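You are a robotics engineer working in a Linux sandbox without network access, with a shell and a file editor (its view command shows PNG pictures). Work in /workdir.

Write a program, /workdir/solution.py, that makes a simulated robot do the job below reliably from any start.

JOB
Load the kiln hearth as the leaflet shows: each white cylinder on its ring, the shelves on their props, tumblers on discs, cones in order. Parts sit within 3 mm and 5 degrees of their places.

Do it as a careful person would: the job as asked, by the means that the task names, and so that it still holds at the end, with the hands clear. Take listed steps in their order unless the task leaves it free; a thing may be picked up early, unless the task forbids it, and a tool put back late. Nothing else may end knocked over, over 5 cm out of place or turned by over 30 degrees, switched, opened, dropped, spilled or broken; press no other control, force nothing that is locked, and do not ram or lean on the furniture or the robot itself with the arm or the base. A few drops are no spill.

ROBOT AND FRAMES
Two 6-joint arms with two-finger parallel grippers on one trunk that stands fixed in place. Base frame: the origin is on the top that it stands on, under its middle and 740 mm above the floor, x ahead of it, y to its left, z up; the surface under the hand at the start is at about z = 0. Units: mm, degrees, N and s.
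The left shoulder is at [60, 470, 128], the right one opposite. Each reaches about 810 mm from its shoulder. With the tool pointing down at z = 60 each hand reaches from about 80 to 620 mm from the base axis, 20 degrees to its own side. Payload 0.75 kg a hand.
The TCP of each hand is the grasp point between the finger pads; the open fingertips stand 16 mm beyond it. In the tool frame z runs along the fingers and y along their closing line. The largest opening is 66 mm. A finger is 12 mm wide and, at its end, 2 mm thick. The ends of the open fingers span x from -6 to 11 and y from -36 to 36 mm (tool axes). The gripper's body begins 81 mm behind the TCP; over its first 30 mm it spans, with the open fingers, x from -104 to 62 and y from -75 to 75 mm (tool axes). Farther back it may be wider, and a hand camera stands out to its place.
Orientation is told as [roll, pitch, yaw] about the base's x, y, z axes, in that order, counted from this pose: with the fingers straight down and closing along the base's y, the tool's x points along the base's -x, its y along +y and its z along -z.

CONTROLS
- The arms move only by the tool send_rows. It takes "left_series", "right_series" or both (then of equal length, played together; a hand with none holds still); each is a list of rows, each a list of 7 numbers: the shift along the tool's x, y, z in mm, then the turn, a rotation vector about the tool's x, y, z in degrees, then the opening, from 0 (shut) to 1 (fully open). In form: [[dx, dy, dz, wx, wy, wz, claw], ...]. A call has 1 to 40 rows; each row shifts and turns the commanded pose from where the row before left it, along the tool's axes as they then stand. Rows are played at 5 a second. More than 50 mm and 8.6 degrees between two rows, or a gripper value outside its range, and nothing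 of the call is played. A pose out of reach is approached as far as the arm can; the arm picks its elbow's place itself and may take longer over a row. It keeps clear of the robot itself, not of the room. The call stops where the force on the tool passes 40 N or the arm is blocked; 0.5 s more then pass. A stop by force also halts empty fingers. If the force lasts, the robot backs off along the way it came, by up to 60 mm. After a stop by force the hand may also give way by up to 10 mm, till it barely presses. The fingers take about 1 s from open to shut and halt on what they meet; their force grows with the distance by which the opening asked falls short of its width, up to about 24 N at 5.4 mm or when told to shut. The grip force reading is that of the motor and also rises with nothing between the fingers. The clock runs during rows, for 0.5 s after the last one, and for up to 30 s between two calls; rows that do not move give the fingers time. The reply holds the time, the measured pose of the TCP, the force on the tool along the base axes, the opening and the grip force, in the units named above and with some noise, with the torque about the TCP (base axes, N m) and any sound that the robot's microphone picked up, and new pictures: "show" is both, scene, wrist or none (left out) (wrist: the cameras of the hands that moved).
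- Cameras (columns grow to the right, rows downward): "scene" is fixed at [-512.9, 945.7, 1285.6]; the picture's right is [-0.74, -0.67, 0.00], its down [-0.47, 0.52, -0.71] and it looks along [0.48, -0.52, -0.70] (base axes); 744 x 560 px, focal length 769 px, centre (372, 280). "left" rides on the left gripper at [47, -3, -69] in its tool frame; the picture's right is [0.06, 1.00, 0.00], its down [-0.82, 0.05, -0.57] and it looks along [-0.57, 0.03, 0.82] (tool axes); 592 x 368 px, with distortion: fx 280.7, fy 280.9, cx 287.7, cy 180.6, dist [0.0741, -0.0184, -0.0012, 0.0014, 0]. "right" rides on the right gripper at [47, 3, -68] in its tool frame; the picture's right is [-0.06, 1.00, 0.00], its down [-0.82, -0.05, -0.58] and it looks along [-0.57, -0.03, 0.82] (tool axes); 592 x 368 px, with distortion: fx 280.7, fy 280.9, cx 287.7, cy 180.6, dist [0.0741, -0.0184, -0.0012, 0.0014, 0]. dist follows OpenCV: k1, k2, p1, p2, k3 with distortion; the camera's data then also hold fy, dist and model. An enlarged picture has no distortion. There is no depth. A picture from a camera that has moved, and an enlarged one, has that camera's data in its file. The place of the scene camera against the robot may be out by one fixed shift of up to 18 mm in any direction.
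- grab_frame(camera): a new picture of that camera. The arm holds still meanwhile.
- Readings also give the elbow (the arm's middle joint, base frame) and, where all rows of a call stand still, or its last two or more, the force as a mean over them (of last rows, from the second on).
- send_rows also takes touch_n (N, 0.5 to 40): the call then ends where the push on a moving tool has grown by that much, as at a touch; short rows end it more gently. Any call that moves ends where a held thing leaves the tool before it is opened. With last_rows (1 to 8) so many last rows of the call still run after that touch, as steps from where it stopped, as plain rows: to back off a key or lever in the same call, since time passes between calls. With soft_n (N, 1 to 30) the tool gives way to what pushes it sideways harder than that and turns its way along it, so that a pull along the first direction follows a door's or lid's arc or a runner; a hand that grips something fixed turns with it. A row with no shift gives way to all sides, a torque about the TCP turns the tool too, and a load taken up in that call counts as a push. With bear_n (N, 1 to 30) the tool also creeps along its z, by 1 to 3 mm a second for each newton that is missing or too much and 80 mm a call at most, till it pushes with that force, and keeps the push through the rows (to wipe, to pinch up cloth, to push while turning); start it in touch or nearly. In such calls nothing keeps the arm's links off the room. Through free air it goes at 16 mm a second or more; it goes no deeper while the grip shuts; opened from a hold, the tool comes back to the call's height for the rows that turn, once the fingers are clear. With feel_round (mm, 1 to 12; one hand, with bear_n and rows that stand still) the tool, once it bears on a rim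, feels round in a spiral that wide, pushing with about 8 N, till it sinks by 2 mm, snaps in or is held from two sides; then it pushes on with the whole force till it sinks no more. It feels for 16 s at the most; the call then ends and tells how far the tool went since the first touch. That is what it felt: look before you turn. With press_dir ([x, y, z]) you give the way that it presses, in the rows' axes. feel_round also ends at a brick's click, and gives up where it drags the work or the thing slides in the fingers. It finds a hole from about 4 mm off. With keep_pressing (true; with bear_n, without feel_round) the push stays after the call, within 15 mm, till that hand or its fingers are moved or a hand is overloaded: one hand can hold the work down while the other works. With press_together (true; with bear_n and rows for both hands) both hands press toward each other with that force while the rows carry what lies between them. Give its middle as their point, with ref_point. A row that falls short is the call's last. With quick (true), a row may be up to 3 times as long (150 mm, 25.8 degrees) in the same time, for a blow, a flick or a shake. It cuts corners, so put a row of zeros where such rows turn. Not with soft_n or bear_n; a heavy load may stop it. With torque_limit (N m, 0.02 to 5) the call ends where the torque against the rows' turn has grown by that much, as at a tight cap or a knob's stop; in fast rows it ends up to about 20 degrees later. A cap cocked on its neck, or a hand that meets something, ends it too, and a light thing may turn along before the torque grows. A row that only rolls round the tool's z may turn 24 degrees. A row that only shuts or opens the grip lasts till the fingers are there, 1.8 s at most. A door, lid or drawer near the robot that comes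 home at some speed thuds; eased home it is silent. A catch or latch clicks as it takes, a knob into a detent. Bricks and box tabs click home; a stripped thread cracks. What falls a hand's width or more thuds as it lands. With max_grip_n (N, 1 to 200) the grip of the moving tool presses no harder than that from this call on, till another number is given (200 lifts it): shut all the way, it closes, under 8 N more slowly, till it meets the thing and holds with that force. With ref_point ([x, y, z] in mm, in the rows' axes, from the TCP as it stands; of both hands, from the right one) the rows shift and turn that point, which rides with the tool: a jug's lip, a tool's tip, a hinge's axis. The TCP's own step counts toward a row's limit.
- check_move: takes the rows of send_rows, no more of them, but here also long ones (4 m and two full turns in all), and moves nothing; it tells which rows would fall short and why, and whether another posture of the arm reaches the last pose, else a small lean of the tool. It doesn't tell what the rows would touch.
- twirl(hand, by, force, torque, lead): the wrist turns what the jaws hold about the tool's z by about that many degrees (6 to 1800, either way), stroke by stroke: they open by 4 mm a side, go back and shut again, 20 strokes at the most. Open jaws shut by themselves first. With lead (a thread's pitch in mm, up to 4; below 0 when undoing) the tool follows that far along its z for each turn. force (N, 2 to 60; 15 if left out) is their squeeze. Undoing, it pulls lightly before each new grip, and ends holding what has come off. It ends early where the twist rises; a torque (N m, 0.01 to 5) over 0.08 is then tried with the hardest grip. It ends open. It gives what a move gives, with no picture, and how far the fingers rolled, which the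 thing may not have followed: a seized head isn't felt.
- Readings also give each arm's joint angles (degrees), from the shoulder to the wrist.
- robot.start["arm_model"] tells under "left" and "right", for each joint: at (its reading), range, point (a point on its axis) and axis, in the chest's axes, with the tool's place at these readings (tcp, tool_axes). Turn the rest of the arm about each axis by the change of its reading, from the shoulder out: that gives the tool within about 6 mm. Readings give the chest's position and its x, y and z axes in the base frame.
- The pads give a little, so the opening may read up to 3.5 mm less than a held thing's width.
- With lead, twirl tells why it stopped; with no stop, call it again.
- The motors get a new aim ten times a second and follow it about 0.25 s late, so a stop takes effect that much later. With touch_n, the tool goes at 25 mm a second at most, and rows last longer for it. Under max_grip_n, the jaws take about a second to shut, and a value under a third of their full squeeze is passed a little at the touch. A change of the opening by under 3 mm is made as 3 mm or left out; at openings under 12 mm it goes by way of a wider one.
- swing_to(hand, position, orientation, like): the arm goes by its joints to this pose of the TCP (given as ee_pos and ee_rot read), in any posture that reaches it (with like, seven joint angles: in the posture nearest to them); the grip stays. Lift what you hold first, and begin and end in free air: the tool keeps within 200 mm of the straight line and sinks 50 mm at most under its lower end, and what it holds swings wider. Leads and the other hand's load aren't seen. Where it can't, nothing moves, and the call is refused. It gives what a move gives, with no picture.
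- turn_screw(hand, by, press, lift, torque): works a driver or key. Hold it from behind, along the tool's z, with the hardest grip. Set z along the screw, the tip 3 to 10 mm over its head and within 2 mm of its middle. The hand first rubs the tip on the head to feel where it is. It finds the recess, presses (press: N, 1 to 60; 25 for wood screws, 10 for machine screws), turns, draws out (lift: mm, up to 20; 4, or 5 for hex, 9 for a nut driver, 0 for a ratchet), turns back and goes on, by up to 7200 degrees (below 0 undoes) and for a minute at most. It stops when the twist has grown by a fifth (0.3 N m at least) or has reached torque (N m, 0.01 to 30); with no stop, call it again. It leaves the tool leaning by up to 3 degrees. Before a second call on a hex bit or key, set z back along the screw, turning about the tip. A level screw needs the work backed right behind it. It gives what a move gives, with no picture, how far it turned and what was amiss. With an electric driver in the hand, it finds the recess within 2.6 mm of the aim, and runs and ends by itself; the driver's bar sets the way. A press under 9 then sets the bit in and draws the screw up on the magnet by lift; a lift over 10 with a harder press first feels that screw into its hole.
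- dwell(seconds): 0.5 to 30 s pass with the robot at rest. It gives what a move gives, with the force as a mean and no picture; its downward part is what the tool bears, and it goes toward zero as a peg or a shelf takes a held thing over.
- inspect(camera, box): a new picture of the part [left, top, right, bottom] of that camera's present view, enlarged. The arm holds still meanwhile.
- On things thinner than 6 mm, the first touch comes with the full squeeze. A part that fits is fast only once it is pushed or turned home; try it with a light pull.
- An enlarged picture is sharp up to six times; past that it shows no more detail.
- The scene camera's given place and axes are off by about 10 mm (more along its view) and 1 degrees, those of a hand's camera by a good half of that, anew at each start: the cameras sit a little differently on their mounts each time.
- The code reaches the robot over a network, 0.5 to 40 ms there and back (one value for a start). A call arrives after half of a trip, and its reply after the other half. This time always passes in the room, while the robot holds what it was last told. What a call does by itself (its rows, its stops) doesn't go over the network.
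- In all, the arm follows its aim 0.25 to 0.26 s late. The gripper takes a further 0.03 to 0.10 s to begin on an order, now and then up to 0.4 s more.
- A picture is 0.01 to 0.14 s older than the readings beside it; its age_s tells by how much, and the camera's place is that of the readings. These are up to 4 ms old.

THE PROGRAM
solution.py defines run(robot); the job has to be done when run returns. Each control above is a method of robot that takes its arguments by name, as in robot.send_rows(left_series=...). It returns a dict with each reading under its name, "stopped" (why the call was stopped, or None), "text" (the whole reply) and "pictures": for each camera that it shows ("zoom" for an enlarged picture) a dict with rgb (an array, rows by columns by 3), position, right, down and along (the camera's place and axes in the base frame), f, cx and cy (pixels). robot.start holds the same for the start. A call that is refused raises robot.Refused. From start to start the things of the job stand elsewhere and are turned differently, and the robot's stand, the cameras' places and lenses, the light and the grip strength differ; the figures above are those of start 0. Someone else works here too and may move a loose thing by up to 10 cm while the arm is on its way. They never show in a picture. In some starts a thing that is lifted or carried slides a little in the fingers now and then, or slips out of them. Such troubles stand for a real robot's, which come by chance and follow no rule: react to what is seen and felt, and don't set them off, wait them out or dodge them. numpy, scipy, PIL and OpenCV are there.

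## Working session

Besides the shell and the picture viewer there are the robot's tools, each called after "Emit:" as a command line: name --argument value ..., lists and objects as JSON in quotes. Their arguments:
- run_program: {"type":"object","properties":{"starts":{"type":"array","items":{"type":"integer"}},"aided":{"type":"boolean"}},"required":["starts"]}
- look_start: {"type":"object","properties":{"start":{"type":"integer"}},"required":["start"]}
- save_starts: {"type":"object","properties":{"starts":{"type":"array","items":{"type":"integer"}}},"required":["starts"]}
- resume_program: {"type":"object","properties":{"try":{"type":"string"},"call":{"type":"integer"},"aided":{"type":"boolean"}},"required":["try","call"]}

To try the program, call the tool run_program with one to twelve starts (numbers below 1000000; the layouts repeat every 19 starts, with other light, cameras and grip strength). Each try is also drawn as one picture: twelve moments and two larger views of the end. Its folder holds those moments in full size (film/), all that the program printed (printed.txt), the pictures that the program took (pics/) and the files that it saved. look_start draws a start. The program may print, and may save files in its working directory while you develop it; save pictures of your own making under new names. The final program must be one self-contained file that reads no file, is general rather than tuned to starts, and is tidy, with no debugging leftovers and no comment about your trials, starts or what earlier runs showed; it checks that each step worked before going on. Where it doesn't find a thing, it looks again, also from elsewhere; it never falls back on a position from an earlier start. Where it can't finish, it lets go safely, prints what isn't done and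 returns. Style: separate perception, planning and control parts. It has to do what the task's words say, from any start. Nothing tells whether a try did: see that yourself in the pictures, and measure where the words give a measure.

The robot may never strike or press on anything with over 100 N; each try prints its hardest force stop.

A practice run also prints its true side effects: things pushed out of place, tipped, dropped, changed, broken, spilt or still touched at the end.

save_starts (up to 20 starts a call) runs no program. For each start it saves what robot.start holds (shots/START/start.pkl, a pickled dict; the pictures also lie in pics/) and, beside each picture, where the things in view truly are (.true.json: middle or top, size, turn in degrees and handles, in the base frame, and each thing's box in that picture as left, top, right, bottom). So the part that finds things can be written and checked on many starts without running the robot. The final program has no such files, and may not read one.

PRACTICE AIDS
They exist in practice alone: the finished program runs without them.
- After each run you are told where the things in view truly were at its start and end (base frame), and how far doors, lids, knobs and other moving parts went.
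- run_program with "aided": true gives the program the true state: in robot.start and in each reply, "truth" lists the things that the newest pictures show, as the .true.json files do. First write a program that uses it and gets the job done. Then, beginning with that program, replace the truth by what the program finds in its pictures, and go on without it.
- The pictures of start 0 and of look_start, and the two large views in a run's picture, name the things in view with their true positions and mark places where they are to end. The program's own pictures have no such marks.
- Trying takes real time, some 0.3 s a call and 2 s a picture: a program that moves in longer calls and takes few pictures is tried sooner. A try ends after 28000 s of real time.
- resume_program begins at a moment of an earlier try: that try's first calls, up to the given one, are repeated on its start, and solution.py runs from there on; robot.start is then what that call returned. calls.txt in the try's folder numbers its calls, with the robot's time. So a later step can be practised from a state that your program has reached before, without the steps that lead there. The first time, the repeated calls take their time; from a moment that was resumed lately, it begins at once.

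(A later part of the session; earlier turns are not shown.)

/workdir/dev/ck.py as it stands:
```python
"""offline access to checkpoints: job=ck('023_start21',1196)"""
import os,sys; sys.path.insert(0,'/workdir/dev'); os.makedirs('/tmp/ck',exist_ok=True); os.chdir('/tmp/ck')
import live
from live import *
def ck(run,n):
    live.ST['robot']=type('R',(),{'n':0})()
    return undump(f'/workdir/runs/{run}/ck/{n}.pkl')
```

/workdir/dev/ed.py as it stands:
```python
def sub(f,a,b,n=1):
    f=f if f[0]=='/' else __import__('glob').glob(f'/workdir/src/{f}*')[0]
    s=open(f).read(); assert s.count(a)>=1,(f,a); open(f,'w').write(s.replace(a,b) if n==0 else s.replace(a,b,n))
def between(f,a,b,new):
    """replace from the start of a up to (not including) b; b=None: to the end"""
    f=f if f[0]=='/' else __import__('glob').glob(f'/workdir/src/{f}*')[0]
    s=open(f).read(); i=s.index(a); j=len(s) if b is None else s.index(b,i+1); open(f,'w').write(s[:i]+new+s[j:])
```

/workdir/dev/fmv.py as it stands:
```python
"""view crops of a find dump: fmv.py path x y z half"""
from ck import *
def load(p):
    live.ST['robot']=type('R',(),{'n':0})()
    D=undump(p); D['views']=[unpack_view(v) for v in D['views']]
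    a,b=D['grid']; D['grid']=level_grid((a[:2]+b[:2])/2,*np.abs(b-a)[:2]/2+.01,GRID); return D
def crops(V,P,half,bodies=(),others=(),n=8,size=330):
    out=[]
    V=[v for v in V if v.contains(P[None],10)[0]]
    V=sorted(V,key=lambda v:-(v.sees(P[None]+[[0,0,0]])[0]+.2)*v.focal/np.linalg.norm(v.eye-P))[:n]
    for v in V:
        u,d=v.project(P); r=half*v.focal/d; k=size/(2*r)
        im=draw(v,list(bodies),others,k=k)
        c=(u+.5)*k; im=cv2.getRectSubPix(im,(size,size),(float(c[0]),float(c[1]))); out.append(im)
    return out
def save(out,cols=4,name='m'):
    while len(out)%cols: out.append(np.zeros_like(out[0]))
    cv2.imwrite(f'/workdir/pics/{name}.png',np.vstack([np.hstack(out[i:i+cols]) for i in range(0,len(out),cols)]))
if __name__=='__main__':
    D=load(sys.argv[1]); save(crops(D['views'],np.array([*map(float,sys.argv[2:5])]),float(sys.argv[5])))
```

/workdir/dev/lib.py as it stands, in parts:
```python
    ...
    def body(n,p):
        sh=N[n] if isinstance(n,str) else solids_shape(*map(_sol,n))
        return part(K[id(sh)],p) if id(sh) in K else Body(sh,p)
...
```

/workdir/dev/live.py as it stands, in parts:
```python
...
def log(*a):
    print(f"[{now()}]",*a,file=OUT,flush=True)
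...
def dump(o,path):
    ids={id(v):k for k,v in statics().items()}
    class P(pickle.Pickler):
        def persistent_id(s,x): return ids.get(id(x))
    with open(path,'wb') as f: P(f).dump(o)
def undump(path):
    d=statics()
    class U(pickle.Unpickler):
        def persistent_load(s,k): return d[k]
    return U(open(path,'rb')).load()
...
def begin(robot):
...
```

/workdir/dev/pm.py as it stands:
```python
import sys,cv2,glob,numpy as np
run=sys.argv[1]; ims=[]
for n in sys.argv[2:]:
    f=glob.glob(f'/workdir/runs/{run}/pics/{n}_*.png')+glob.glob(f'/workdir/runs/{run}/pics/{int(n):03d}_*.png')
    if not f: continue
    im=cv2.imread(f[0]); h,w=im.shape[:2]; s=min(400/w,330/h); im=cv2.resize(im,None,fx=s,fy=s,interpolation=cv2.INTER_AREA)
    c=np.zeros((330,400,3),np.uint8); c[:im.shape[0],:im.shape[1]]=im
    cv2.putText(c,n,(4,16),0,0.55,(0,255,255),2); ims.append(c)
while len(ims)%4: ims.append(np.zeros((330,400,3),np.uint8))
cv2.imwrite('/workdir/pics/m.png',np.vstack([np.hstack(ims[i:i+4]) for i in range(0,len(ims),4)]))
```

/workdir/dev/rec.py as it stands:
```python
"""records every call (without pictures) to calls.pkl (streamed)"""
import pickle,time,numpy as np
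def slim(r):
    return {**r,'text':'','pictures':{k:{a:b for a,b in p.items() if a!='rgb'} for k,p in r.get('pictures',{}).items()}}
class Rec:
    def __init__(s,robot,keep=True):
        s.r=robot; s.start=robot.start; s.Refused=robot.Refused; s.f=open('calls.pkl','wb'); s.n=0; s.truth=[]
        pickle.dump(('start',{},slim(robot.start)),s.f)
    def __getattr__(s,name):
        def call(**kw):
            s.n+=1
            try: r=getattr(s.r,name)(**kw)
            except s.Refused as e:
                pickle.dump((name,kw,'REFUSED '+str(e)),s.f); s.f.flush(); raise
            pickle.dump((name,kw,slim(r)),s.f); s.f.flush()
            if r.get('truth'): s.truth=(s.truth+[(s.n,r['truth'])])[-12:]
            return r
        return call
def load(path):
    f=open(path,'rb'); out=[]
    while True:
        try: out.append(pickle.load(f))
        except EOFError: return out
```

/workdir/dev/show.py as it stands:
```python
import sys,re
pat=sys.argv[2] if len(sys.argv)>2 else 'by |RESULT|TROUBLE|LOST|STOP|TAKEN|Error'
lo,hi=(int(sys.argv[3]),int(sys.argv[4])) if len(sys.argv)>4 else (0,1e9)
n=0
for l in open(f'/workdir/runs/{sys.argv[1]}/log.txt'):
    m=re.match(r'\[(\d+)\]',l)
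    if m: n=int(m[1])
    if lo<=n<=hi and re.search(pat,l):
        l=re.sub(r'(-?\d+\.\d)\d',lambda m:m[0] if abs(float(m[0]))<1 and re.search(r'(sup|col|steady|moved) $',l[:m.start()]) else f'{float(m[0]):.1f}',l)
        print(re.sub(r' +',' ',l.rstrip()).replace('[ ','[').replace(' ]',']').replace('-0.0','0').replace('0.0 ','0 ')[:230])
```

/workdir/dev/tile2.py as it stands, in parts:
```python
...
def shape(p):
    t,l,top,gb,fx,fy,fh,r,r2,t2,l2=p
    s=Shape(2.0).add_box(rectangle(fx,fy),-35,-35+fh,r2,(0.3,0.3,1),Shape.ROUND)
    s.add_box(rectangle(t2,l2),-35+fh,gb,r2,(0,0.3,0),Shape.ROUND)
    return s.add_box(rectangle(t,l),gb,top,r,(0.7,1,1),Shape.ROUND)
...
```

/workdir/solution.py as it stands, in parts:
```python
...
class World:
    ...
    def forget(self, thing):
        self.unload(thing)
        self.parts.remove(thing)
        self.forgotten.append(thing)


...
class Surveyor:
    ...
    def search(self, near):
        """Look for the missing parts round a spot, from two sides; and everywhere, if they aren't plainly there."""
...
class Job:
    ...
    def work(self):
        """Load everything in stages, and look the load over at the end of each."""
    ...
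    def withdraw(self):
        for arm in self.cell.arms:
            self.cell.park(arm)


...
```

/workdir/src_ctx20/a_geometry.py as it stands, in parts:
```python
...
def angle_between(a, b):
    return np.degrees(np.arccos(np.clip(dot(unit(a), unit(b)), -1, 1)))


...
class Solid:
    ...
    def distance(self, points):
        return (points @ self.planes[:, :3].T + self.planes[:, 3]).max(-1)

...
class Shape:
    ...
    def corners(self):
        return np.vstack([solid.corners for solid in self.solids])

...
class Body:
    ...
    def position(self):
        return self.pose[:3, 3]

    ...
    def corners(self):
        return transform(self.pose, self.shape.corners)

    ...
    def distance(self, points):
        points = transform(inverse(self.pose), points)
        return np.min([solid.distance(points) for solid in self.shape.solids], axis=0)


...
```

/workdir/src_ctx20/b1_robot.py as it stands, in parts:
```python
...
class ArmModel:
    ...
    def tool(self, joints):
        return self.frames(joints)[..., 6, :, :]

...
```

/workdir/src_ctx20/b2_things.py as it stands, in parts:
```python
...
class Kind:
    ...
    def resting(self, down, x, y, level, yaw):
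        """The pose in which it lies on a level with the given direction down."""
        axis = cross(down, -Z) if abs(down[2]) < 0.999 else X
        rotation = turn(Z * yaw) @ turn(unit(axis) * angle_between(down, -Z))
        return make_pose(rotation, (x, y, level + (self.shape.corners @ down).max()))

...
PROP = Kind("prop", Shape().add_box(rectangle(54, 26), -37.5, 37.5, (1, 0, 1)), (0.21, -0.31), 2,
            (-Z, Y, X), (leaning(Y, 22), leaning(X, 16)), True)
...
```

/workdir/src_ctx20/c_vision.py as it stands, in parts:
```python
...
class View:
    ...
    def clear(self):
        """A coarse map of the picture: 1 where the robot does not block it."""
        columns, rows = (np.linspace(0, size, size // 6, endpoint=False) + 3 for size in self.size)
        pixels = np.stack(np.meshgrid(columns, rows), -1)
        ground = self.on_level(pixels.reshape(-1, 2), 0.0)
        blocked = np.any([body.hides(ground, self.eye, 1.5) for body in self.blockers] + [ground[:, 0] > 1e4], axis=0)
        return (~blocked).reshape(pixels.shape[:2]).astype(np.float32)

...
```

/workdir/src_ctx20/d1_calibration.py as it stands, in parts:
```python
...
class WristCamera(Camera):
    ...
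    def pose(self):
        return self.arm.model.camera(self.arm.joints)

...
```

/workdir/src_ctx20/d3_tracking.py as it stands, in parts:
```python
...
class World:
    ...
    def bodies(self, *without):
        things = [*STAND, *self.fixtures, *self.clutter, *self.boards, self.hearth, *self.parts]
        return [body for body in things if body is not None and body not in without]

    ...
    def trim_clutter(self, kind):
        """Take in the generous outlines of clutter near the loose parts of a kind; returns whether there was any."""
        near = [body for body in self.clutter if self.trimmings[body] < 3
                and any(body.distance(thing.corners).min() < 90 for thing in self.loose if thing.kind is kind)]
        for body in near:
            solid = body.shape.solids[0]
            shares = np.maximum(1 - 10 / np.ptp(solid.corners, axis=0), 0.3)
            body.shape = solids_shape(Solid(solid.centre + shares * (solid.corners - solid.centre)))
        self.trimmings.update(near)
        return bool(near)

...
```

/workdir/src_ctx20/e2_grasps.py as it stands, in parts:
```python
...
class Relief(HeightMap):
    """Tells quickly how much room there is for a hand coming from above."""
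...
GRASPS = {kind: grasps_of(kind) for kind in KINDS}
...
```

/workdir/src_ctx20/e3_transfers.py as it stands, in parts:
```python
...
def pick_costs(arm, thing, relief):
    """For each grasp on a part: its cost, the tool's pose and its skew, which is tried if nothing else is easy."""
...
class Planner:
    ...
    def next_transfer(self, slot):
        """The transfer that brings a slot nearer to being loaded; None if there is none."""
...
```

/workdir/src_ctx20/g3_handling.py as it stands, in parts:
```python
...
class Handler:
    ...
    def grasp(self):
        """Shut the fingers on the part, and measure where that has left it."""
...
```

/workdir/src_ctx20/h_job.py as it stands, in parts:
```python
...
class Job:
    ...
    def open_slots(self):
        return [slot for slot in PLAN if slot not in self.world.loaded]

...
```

```bash
cd /workdir/dev; cat > w1.py <<'E'
from fmv import *
import re,glob,os
live.ST['robot']=type('R',(),{'n':0})(); live.G['log']=lambda *a:print('   ',*a)
def d(t): return t and f'{t.thing.kind.name} {t.thing.position.round()} {t.arm.hand} tilt {angle_between(t.tool[:3,2],-Z):.0f} skew {t.skew} c{t.cost:.1f} w{float(t.grasp.widths):.0f} contact {np.round(t.grasp.contacts)} -> {t.goal[:3,3].round()} {t.final}'
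job=undump('/workdir/runs/072_start442/ck/456.pkl'); w=job.world
for b in w.clutter:
    c=b.shape.solids[0].corners; print('clutter',c.min(0).round(),c.max(0).round())
th=[t for t in w.loose if t.kind is PROP][0]; print(th.pose.round(2), np.ptp(PROP.shape.corners,axis=0), PROP.rests)
slot=job.open_slots[0]; print(slot.name)
for yaw in (8,98):
  job=undump('/workdir/runs/072_start442/ck/456.pkl'); w=job.world; th=[t for t in w.loose if t.kind is PROP][0]
  th.pose=PROP.resting(PROP.rests[1],277,542,0,yaw); print(yaw,th.corners.min(0).round(),th.corners.max(0).round())
  for i in range(7):
    t0=time.process_time()
    pc=min((pick_costs(a,th,Relief(w.bodies(th)))[0]+GRASPS[PROP].costs).min() for a in job.cell.arms)
    print(i,'pick',round(pc,1),d(job.planner.next_transfer(slot)),round(time.process_time()-t0,1),flush=True)
    w.trimmings.clear(); w.trim_clutter(PROP)
E
timeout 200 python w1.py
```

```text
clutter [240. 480.  -4.] [450. 680.  88.]
clutter [300. 370.  12.] [380. 460.  88.]
[[  0.62  -0.01  -0.78 165.62]
 [  0.78   0.     0.62 243.15]
 [ -0.    -1.     0.01  13.26]
 [  0.     0.     0.     1.  ]] [54. 26. 75.] (array([-0., -0., -1.]), array([0., 1., 0.]), array([1., 0., 0.]))
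front left prop
8 [245. 501.  -0.] [309. 583.  26.]
0 pick inf None 0.4
1 pick inf None 0.3
2 pick inf None 0.3
3 pick inf None 0.3
4 pick inf None 0.3
5 pick inf None 0.3
6 pick inf None 0.3
98 [236. 510.  -0.] [318. 574.  26.]
0 pick inf None 0.3
1 pick inf None 0.3
2 pick inf None 0.3
3 pick inf None 0.3
4 pick inf None 0.3
5 pick 8.1 prop [277. 542.  13.] left tilt 10 skew 0 c27.0 w54 contact [ 0.  0. 30.] -> [150. 220.  13.] False 3.6
6 pick 5.6 prop [277. 542.  13.] left tilt 10 skew 0 c23.2 w54 contact [ 0.  0. 24.] -> [150. 220.  13.] False 3.7
```

```bash
cd /workdir; python dev/pm.py 071_start442 707 712 717 722 728 733 738 743 748 753 758 761; python dev/show.py 072_start442 'TROUBLE|LOST|NOTE|END|FAULT' 0 2000 | cut -c1-200 | head -30
```

```text
[344] TROUBLE the left arm has no free way
[805] FAULT front left prop 4.3
[1180] TROUBLE the purple cone was pushed aside
[1181] LOST the purple cone was pushed aside
[1217] TROUBLE the purple cone was pushed aside
[1218] LOST the purple cone was pushed aside
[1257] TROUBLE the purple cone was pushed aside
[1258] LOST the purple cone was pushed aside
[1296] TROUBLE the purple cone was pushed aside
[1297] LOST the purple cone was pushed aside
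[1340] TROUBLE the purple cone was pushed aside
[1341] LOST the purple cone was pushed aside
[1379] TROUBLE the purple cone was pushed aside
[1380] LOST the purple cone was pushed aside
[1538] FAULT plaque 0.8
[1579] END 18 t=1917 cpu=292 mem=289
```

View /workdir/pics/m.png

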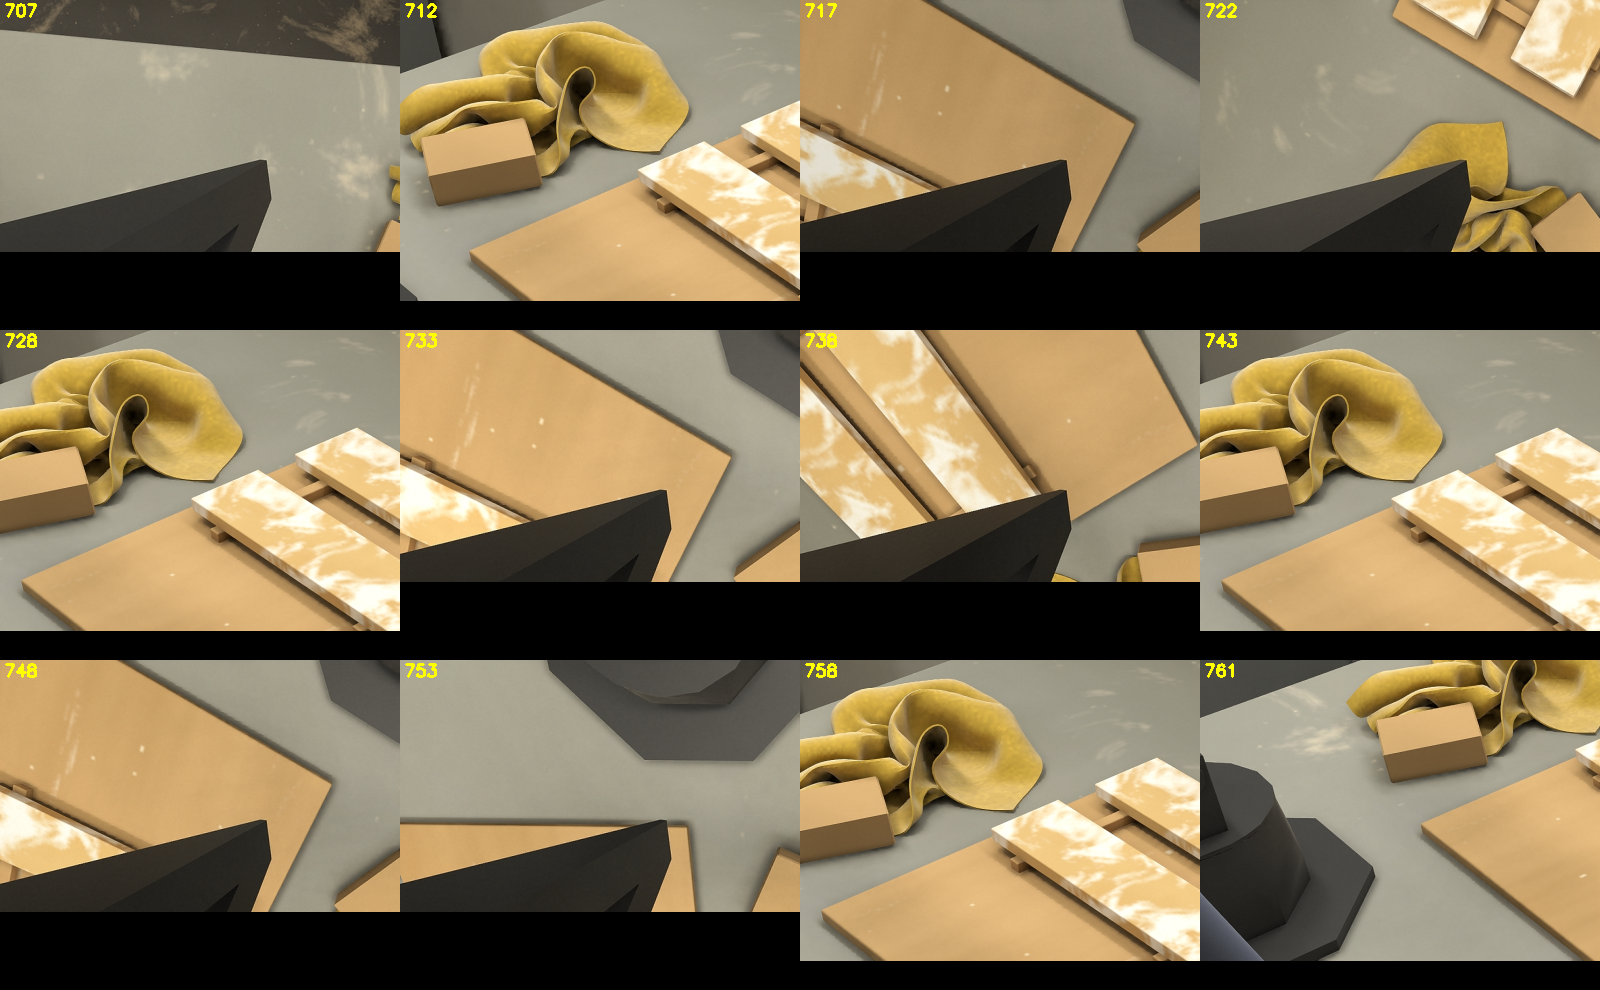

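```bash
cd /workdir/dev; python - <<'E'
from ed import *
sub('d3','''        """Take in the generous outlines of clutter near the loose parts of a kind; returns whether there was any."""
        near = [body for body in self.clutter if self.trimmings[body] < 3
                and any(body.distance(thing.corners).min() < 90 for thing in self.loose if thing.kind is kind)]
''','''        """Take in the generous outlines of clutter near the loose parts of a kind; returns whether there was any.

        An outline is taken in farther if it still reaches to where such a part is seen.
        """
        reaches = {body: 90 if self.trimmings[body] < 3 else 15 for body in self.clutter if self.trimmings[body] < 12}
        near = [body for body, reach in reaches.items()
                if any(body.distance(thing.corners).min() < reach for thing in self.loose if thing.kind is kind)]
''')
E
grep -n "def begin" -A32 live.py; grep -n "def undump" -A14 live.py; sed -i 's/w.trimmings.clear(); w.trim_clutter(PROP)/print(w.trim_clutter(PROP))/; s/range(7)/range(13)/' w1.py; timeout 100 python w1.py | grep -v True | tail -28
```

```text
54:def begin(robot):
55-    r=Rec(robot,ST.get("keep",False)); ST['robot']=r
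56-    if robot.start['time_s']>1:
57-        resume=[l.strip() for l in open('/workdir/resume.txt') if l.split('/')[-3].split('_')[1]==os.getcwd().split('/')[-1].split('_')[1]][-1]; log('RESUME',resume)
58-        ST['base']=int(os.path.basename(resume)[:-4]); job=undump(resume)
59-        vars(job).setdefault('uncovered',False); vars(job).setdefault('past_slots',[]); vars(job).setdefault('impasses',Counter()); vars(job.planner).setdefault('random',np.random.default_rng(0)); vars(job.world).setdefault('trimmings',Counter())
60-        if abs(max(a.reply['time_s'] for a in job.cell.arms)-robot.start['time_s'])>8:
61-            for a in job.cell.arms: a.note(robot.start); a.anchor(); a.asked_opening=WIDEST
62-        ST['loaded0']=len(job.world.loaded); ST['fails0']=len(job.planner.failures)
63-        return job
64-    return Job(r)
65-
66-# ---- dumps of the finder's inputs, and forced drops (practice only)
67-def pack_view(v):
68-    return {**pack0(v),'neutral':v.neutral,'rgb':cv2.imencode('.jpg',v.rgb,[1,96,cv2.IMWRITE_JPEG_SAMPLING_FACTOR,cv2.IMWRITE_JPEG_SAMPLING_FACTOR_444])[1]}
69-def unpack_view(d):
70-    v=unpack(d); v.neutral=d['neutral']; return v
71-def truth_now():
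72-    return vars(ST['robot']).get('truth')
73-def dump_search(name,views,world,**more):
74-    d=ST.get('fmdir','fm'); os.makedirs(d,exist_ok=True)
75-    dump(dict(views=[pack_view(v) for v in views],world=world,truth=truth_now(),**more),f'{d}/{ST["robot"].n+ST["base"]}_{name}.pkl')
76-G['dump_search']=dump_search
77-def force_drops(p,seed,first=0):
78-    rng=np.random.default_rng(seed); send=Arm.send; raise_part=Handler.raise_part; D={'left':None,'n':{}}
79-    def raising(h):
80-        k=h.slot.name; D['left']=None
81-        if rng.random()<p and D['n'].get(k,0)<1 and PLAN.index(h.slot)>=first:
82-            D['left']=rng.uniform(40,200) if rng.random()<0.7 else rng.uniform(200,400); D['h']=h
83-        return raise_part(h)
84-    def sending(arm,rows):
85-        if D['left'] is not None and arm.holding and D['h'].arm is arm and D['h'].grip is not None:
86-            s=np.cumsum([np.linalg.norm(r[:3]) for r in rows])
33:def undump(path):
34-    d=statics()
35-    class U(pickle.Unpickler):
36-        def persistent_load(s,k): return d[k]
37-    return U(open(path,'rb')).load()
38-def checkpoint(job):
39-    if now()>ST.get('cap',2100) or len(job.planner.failures)-ST.get('fails0',0)>ST.get('fails',12): raise RuntimeError('dev cap')
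40-    if len(job.world.loaded)>=ST.get('until',99): raise RuntimeError('dev done')
41-    os.makedirs('ck',exist_ok=True); dump(job,f'ck/{now()}.pkl'); a=job.cell.arms
42-    log(f"CHECKPOINT t={max(x.reply['time_s'] for x in a):.0f} cpu={time.process_time():.0f} mem={resource.getrusage(0).ru_maxrss//1000}")
43-def probe(h,goal,label):
44-    if not ST.get('probe'): return
45-    m=h.arm.model; t0=h.arm.tool; V=h.look_over_load(goal); t=part(h.thing.kind,h.thing.pose); top=transform(goal,Z*t.shape.corners[:,2].max())
46-    out=[]
47-    for lean in (0.05,3):
5 pick inf None 0.3
6 pick inf None 0.3
7 pick inf None 0.3
8 pick 23.3 prop [277. 542.  13.] left tilt 33 skew -14 c42.6 w54 contact [ 0.  0. 30.] -> [170. 150.  13.] False 3.5
9 pick 19.1 prop [277. 542.  13.] left tilt 33 skew -14 c37.2 w54 contact [ 0.  0. 24.] -> [150. 220.  13.] False 3.4
10 pick 14.2 prop [277. 542.  13.] left tilt 20 skew 0 c33.8 w54 contact [ 0.  0. 30.] -> [150. 220.  13.] False 3.3
False
11 pick 14.2 prop [277. 542.  13.] left tilt 20 skew 0 c33.8 w54 contact [ 0.  0. 30.] -> [150. 220.  13.] False 3.3
False
12 pick 14.2 prop [277. 542.  13.] left tilt 20 skew 0 c33.8 w54 contact [ 0.  0. 30.] -> [150. 220.  13.] False 3.3
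False
98 [236. 510.  -0.] [318. 574.  26.]
0 pick inf None 0.3
1 pick inf None 0.3
2 pick inf None 0.3
3 pick inf None 0.3
4 pick inf None 0.3
5 pick 8.1 prop [277. 542.  13.] left tilt 10 skew 0 c27.0 w54 contact [ 0.  0. 30.] -> [150. 220.  13.] False 3.3
6 pick 5.6 prop [277. 542.  13.] left tilt 10 skew 0 c23.2 w54 contact [ 0.  0. 24.] -> [150. 220.  13.] False 3.2
7 pick 4.6 prop [277. 542.  13.] left tilt 10 skew 0 c22.3 w54 contact [ 0.  0. 24.] -> [150. 220.  13.] False 3.4
8 pick 3.7 prop [277. 542.  13.] left tilt 10 skew 0 c21.0 w54 contact [ 0.  0. 12.] -> [150. 220.  13.] False 3.4
9 pick 2.8 prop [277. 542.  13.] left tilt 0 skew 0 c18.6 w54 contact [ 0.  0. 12.] -> [150. 280.  13.] False 3.2
10 pick 2.8 prop [277. 542.  13.] left tilt 0 skew 0 c18.6 w54 contact [ 0.  0. 12.] -> [480. 530.  13.] False 3.3
False
11 pick 2.8 prop [277. 542.  13.] left tilt 0 skew 0 c18.6 w54 contact [ 0.  0. 12.] -> [480. 530.  13.] False 3.3
False
12 pick 2.8 prop [277. 542.  13.] left tilt 0 skew 0 c18.6 w54 contact [ 0.  0. 12.] -> [480. 530.  13.] False 3.5
False
```

```bash
cd /workdir; echo /workdir/runs/072_start442/ck/456.pkl >> resume.txt; cat > dev/cloth_stub.py <<'E'
import sys; sys.path.insert(0,'/workdir/dev')
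from live import *
def run(robot):
    job=begin(robot); ST['until']=7; w=job.world
    try:
        w.forget([t for t in w.loose if t.kind is PROP][0]); job.surveyor.search(np.array([240,520,13.]))
        job.work()
    except Exception:
        log(traceback.format_exc()); print(traceback.format_exc()[-200:])
    job.withdraw(); dump(job,'end.pkl')
    print('loaded',len(job.world.loaded), sorted(w.trimmings.values()))
E
python dev/build.py | tail -3; cp solution.py solution_v073.py; cp dev/cloth_stub.py solution.py
```

```text
3485 lines
long lines 0
```

Emit:
resume_program --try "runs/071_start442" --call 559

```text
start 442: the program ran to its end; ended at 774 s after 121 calls; force stops 0; side effects: none; picture: runs/073_start442/film.png
truly, at the start (base frame, mm): kiln hearth middle [340.0, 27.0, 23.0], turned -92.0 degrees; shelf prop middle [168.0, 243.0, 13.0], turned -117.0 degrees; shelf prop middle [272.0, 420.0, 47.0], turned 76.0 degrees; shelf prop middle [198.0, 537.0, 38.0], turned 162.0 degrees; shelf prop middle [298.0, 225.0, 47.0], turned 4.0 degrees; narrow porcelain cylinder middle [163.0, -167.0, 18.0], turned 88.0 degrees; medium porcelain cylinder middle [638.0, -259.0, 27.0], turned -88.0 degrees; wide porcelain cylinder middle [390.0, -154.0, 33.0], turned 0.0 degrees; kiln shelf middle [462.0, 325.0, 22.0], turned -90.0 degrees; firing disc middle [288.0, -216.0, 13.0], turned 31.0 degrees; dipped tumbler middle [567.0, -250.0, 26.0], turned -62.0 degrees; kiln shelf middle [372.0, 325.0, 22.0], turned -90.0 degrees; firing disc middle [442.0, -352.0, 13.0], turned 57.0 degrees; dipped tumbler middle [382.0, -262.0, 35.0], turned -90.0 degrees; cone plaque middle [96.0, -194.0, 7.0], turned -119.0 degrees; witness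 cone middle [411.0, -207.0, 39.0], turned 145.0 degrees
truly, at the end (base frame, mm): kiln hearth middle [340.0, 27.0, 23.0], turned -92.0 degrees; shelf prop middle [402.0, 118.0, 79.0], turned 88.0 degrees; shelf prop middle [395.0, -69.0, 79.0], turned 88.0 degrees; shelf prop middle [315.0, 121.0, 79.0], turned 88.0 degrees; shelf prop middle [309.0, -67.0, 79.0], turned 88.0 degrees; narrow porcelain cylinder middle [314.0, 68.0, 76.0], turned -89.0 degrees; medium porcelain cylinder middle [310.0, -7.0, 73.0], turned -28.0 degrees; wide porcelain cylinder middle [397.0, 25.0, 70.0], turned -26.0 degrees; kiln shelf middle [462.0, 325.0, 22.0], turned -90.0 degrees; firing disc middle [288.0, -216.0, 13.0], turned 31.0 degrees; dipped tumbler middle [567.0, -250.0, 26.0], turned -62.0 degrees; kiln shelf middle [372.0, 325.0, 22.0], turned -90.0 degrees; firing disc middle [442.0, -352.0, 13.0], turned 57.0 degrees; dipped tumbler middle [382.0, -262.0, 35.0], turned -90.0 degrees; cone plaque middle [95.0, -194.0, 7.0], turned -118.0 degrees; witness cone middle [411.0, -207.0, 39.0], turned 145.0 degrees
 in checkpoint
    if len(job.world.loaded)>=ST.get('until',99): raise RuntimeError('dev done')
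                                                  ^^^^^^^^^^^^^^^^^^^^^^^^^^^^^^
RuntimeError: dev done

loaded 7 [3, 5]
```

```bash
cd /workdir; python dev/build.py | tail -3; cmp solution.py solution_v073.py && echo same; diff solution.py solution_v071.py; rm -rf src_ctx21; cp -r src src_ctx21
```

```text
3485 lines
long lines 0
same
1825,1831c1825,1827
<         """Take in the generous outlines of clutter near the loose parts of a kind; returns whether there was any.
< 
<         An outline is taken in farther if it still reaches to where such a part is seen.
<         """
<         reaches = {body: 90 if self.trimmings[body] < 3 else 15 for body in self.clutter if self.trimmings[body] < 12}
<         near = [body for body, reach in reaches.items()
<                 if any(body.distance(thing.corners).min() < reach for thing in self.loose if thing.kind is kind)]
---
>         """Take in the generous outlines of clutter near the loose parts of a kind; returns whether there was any."""
>         near = [body for body in self.clutter if self.trimmings[body] < 3
>                 and any(body.distance(thing.corners).min() < 90 for thing in self.loose if thing.kind is kind)]
```

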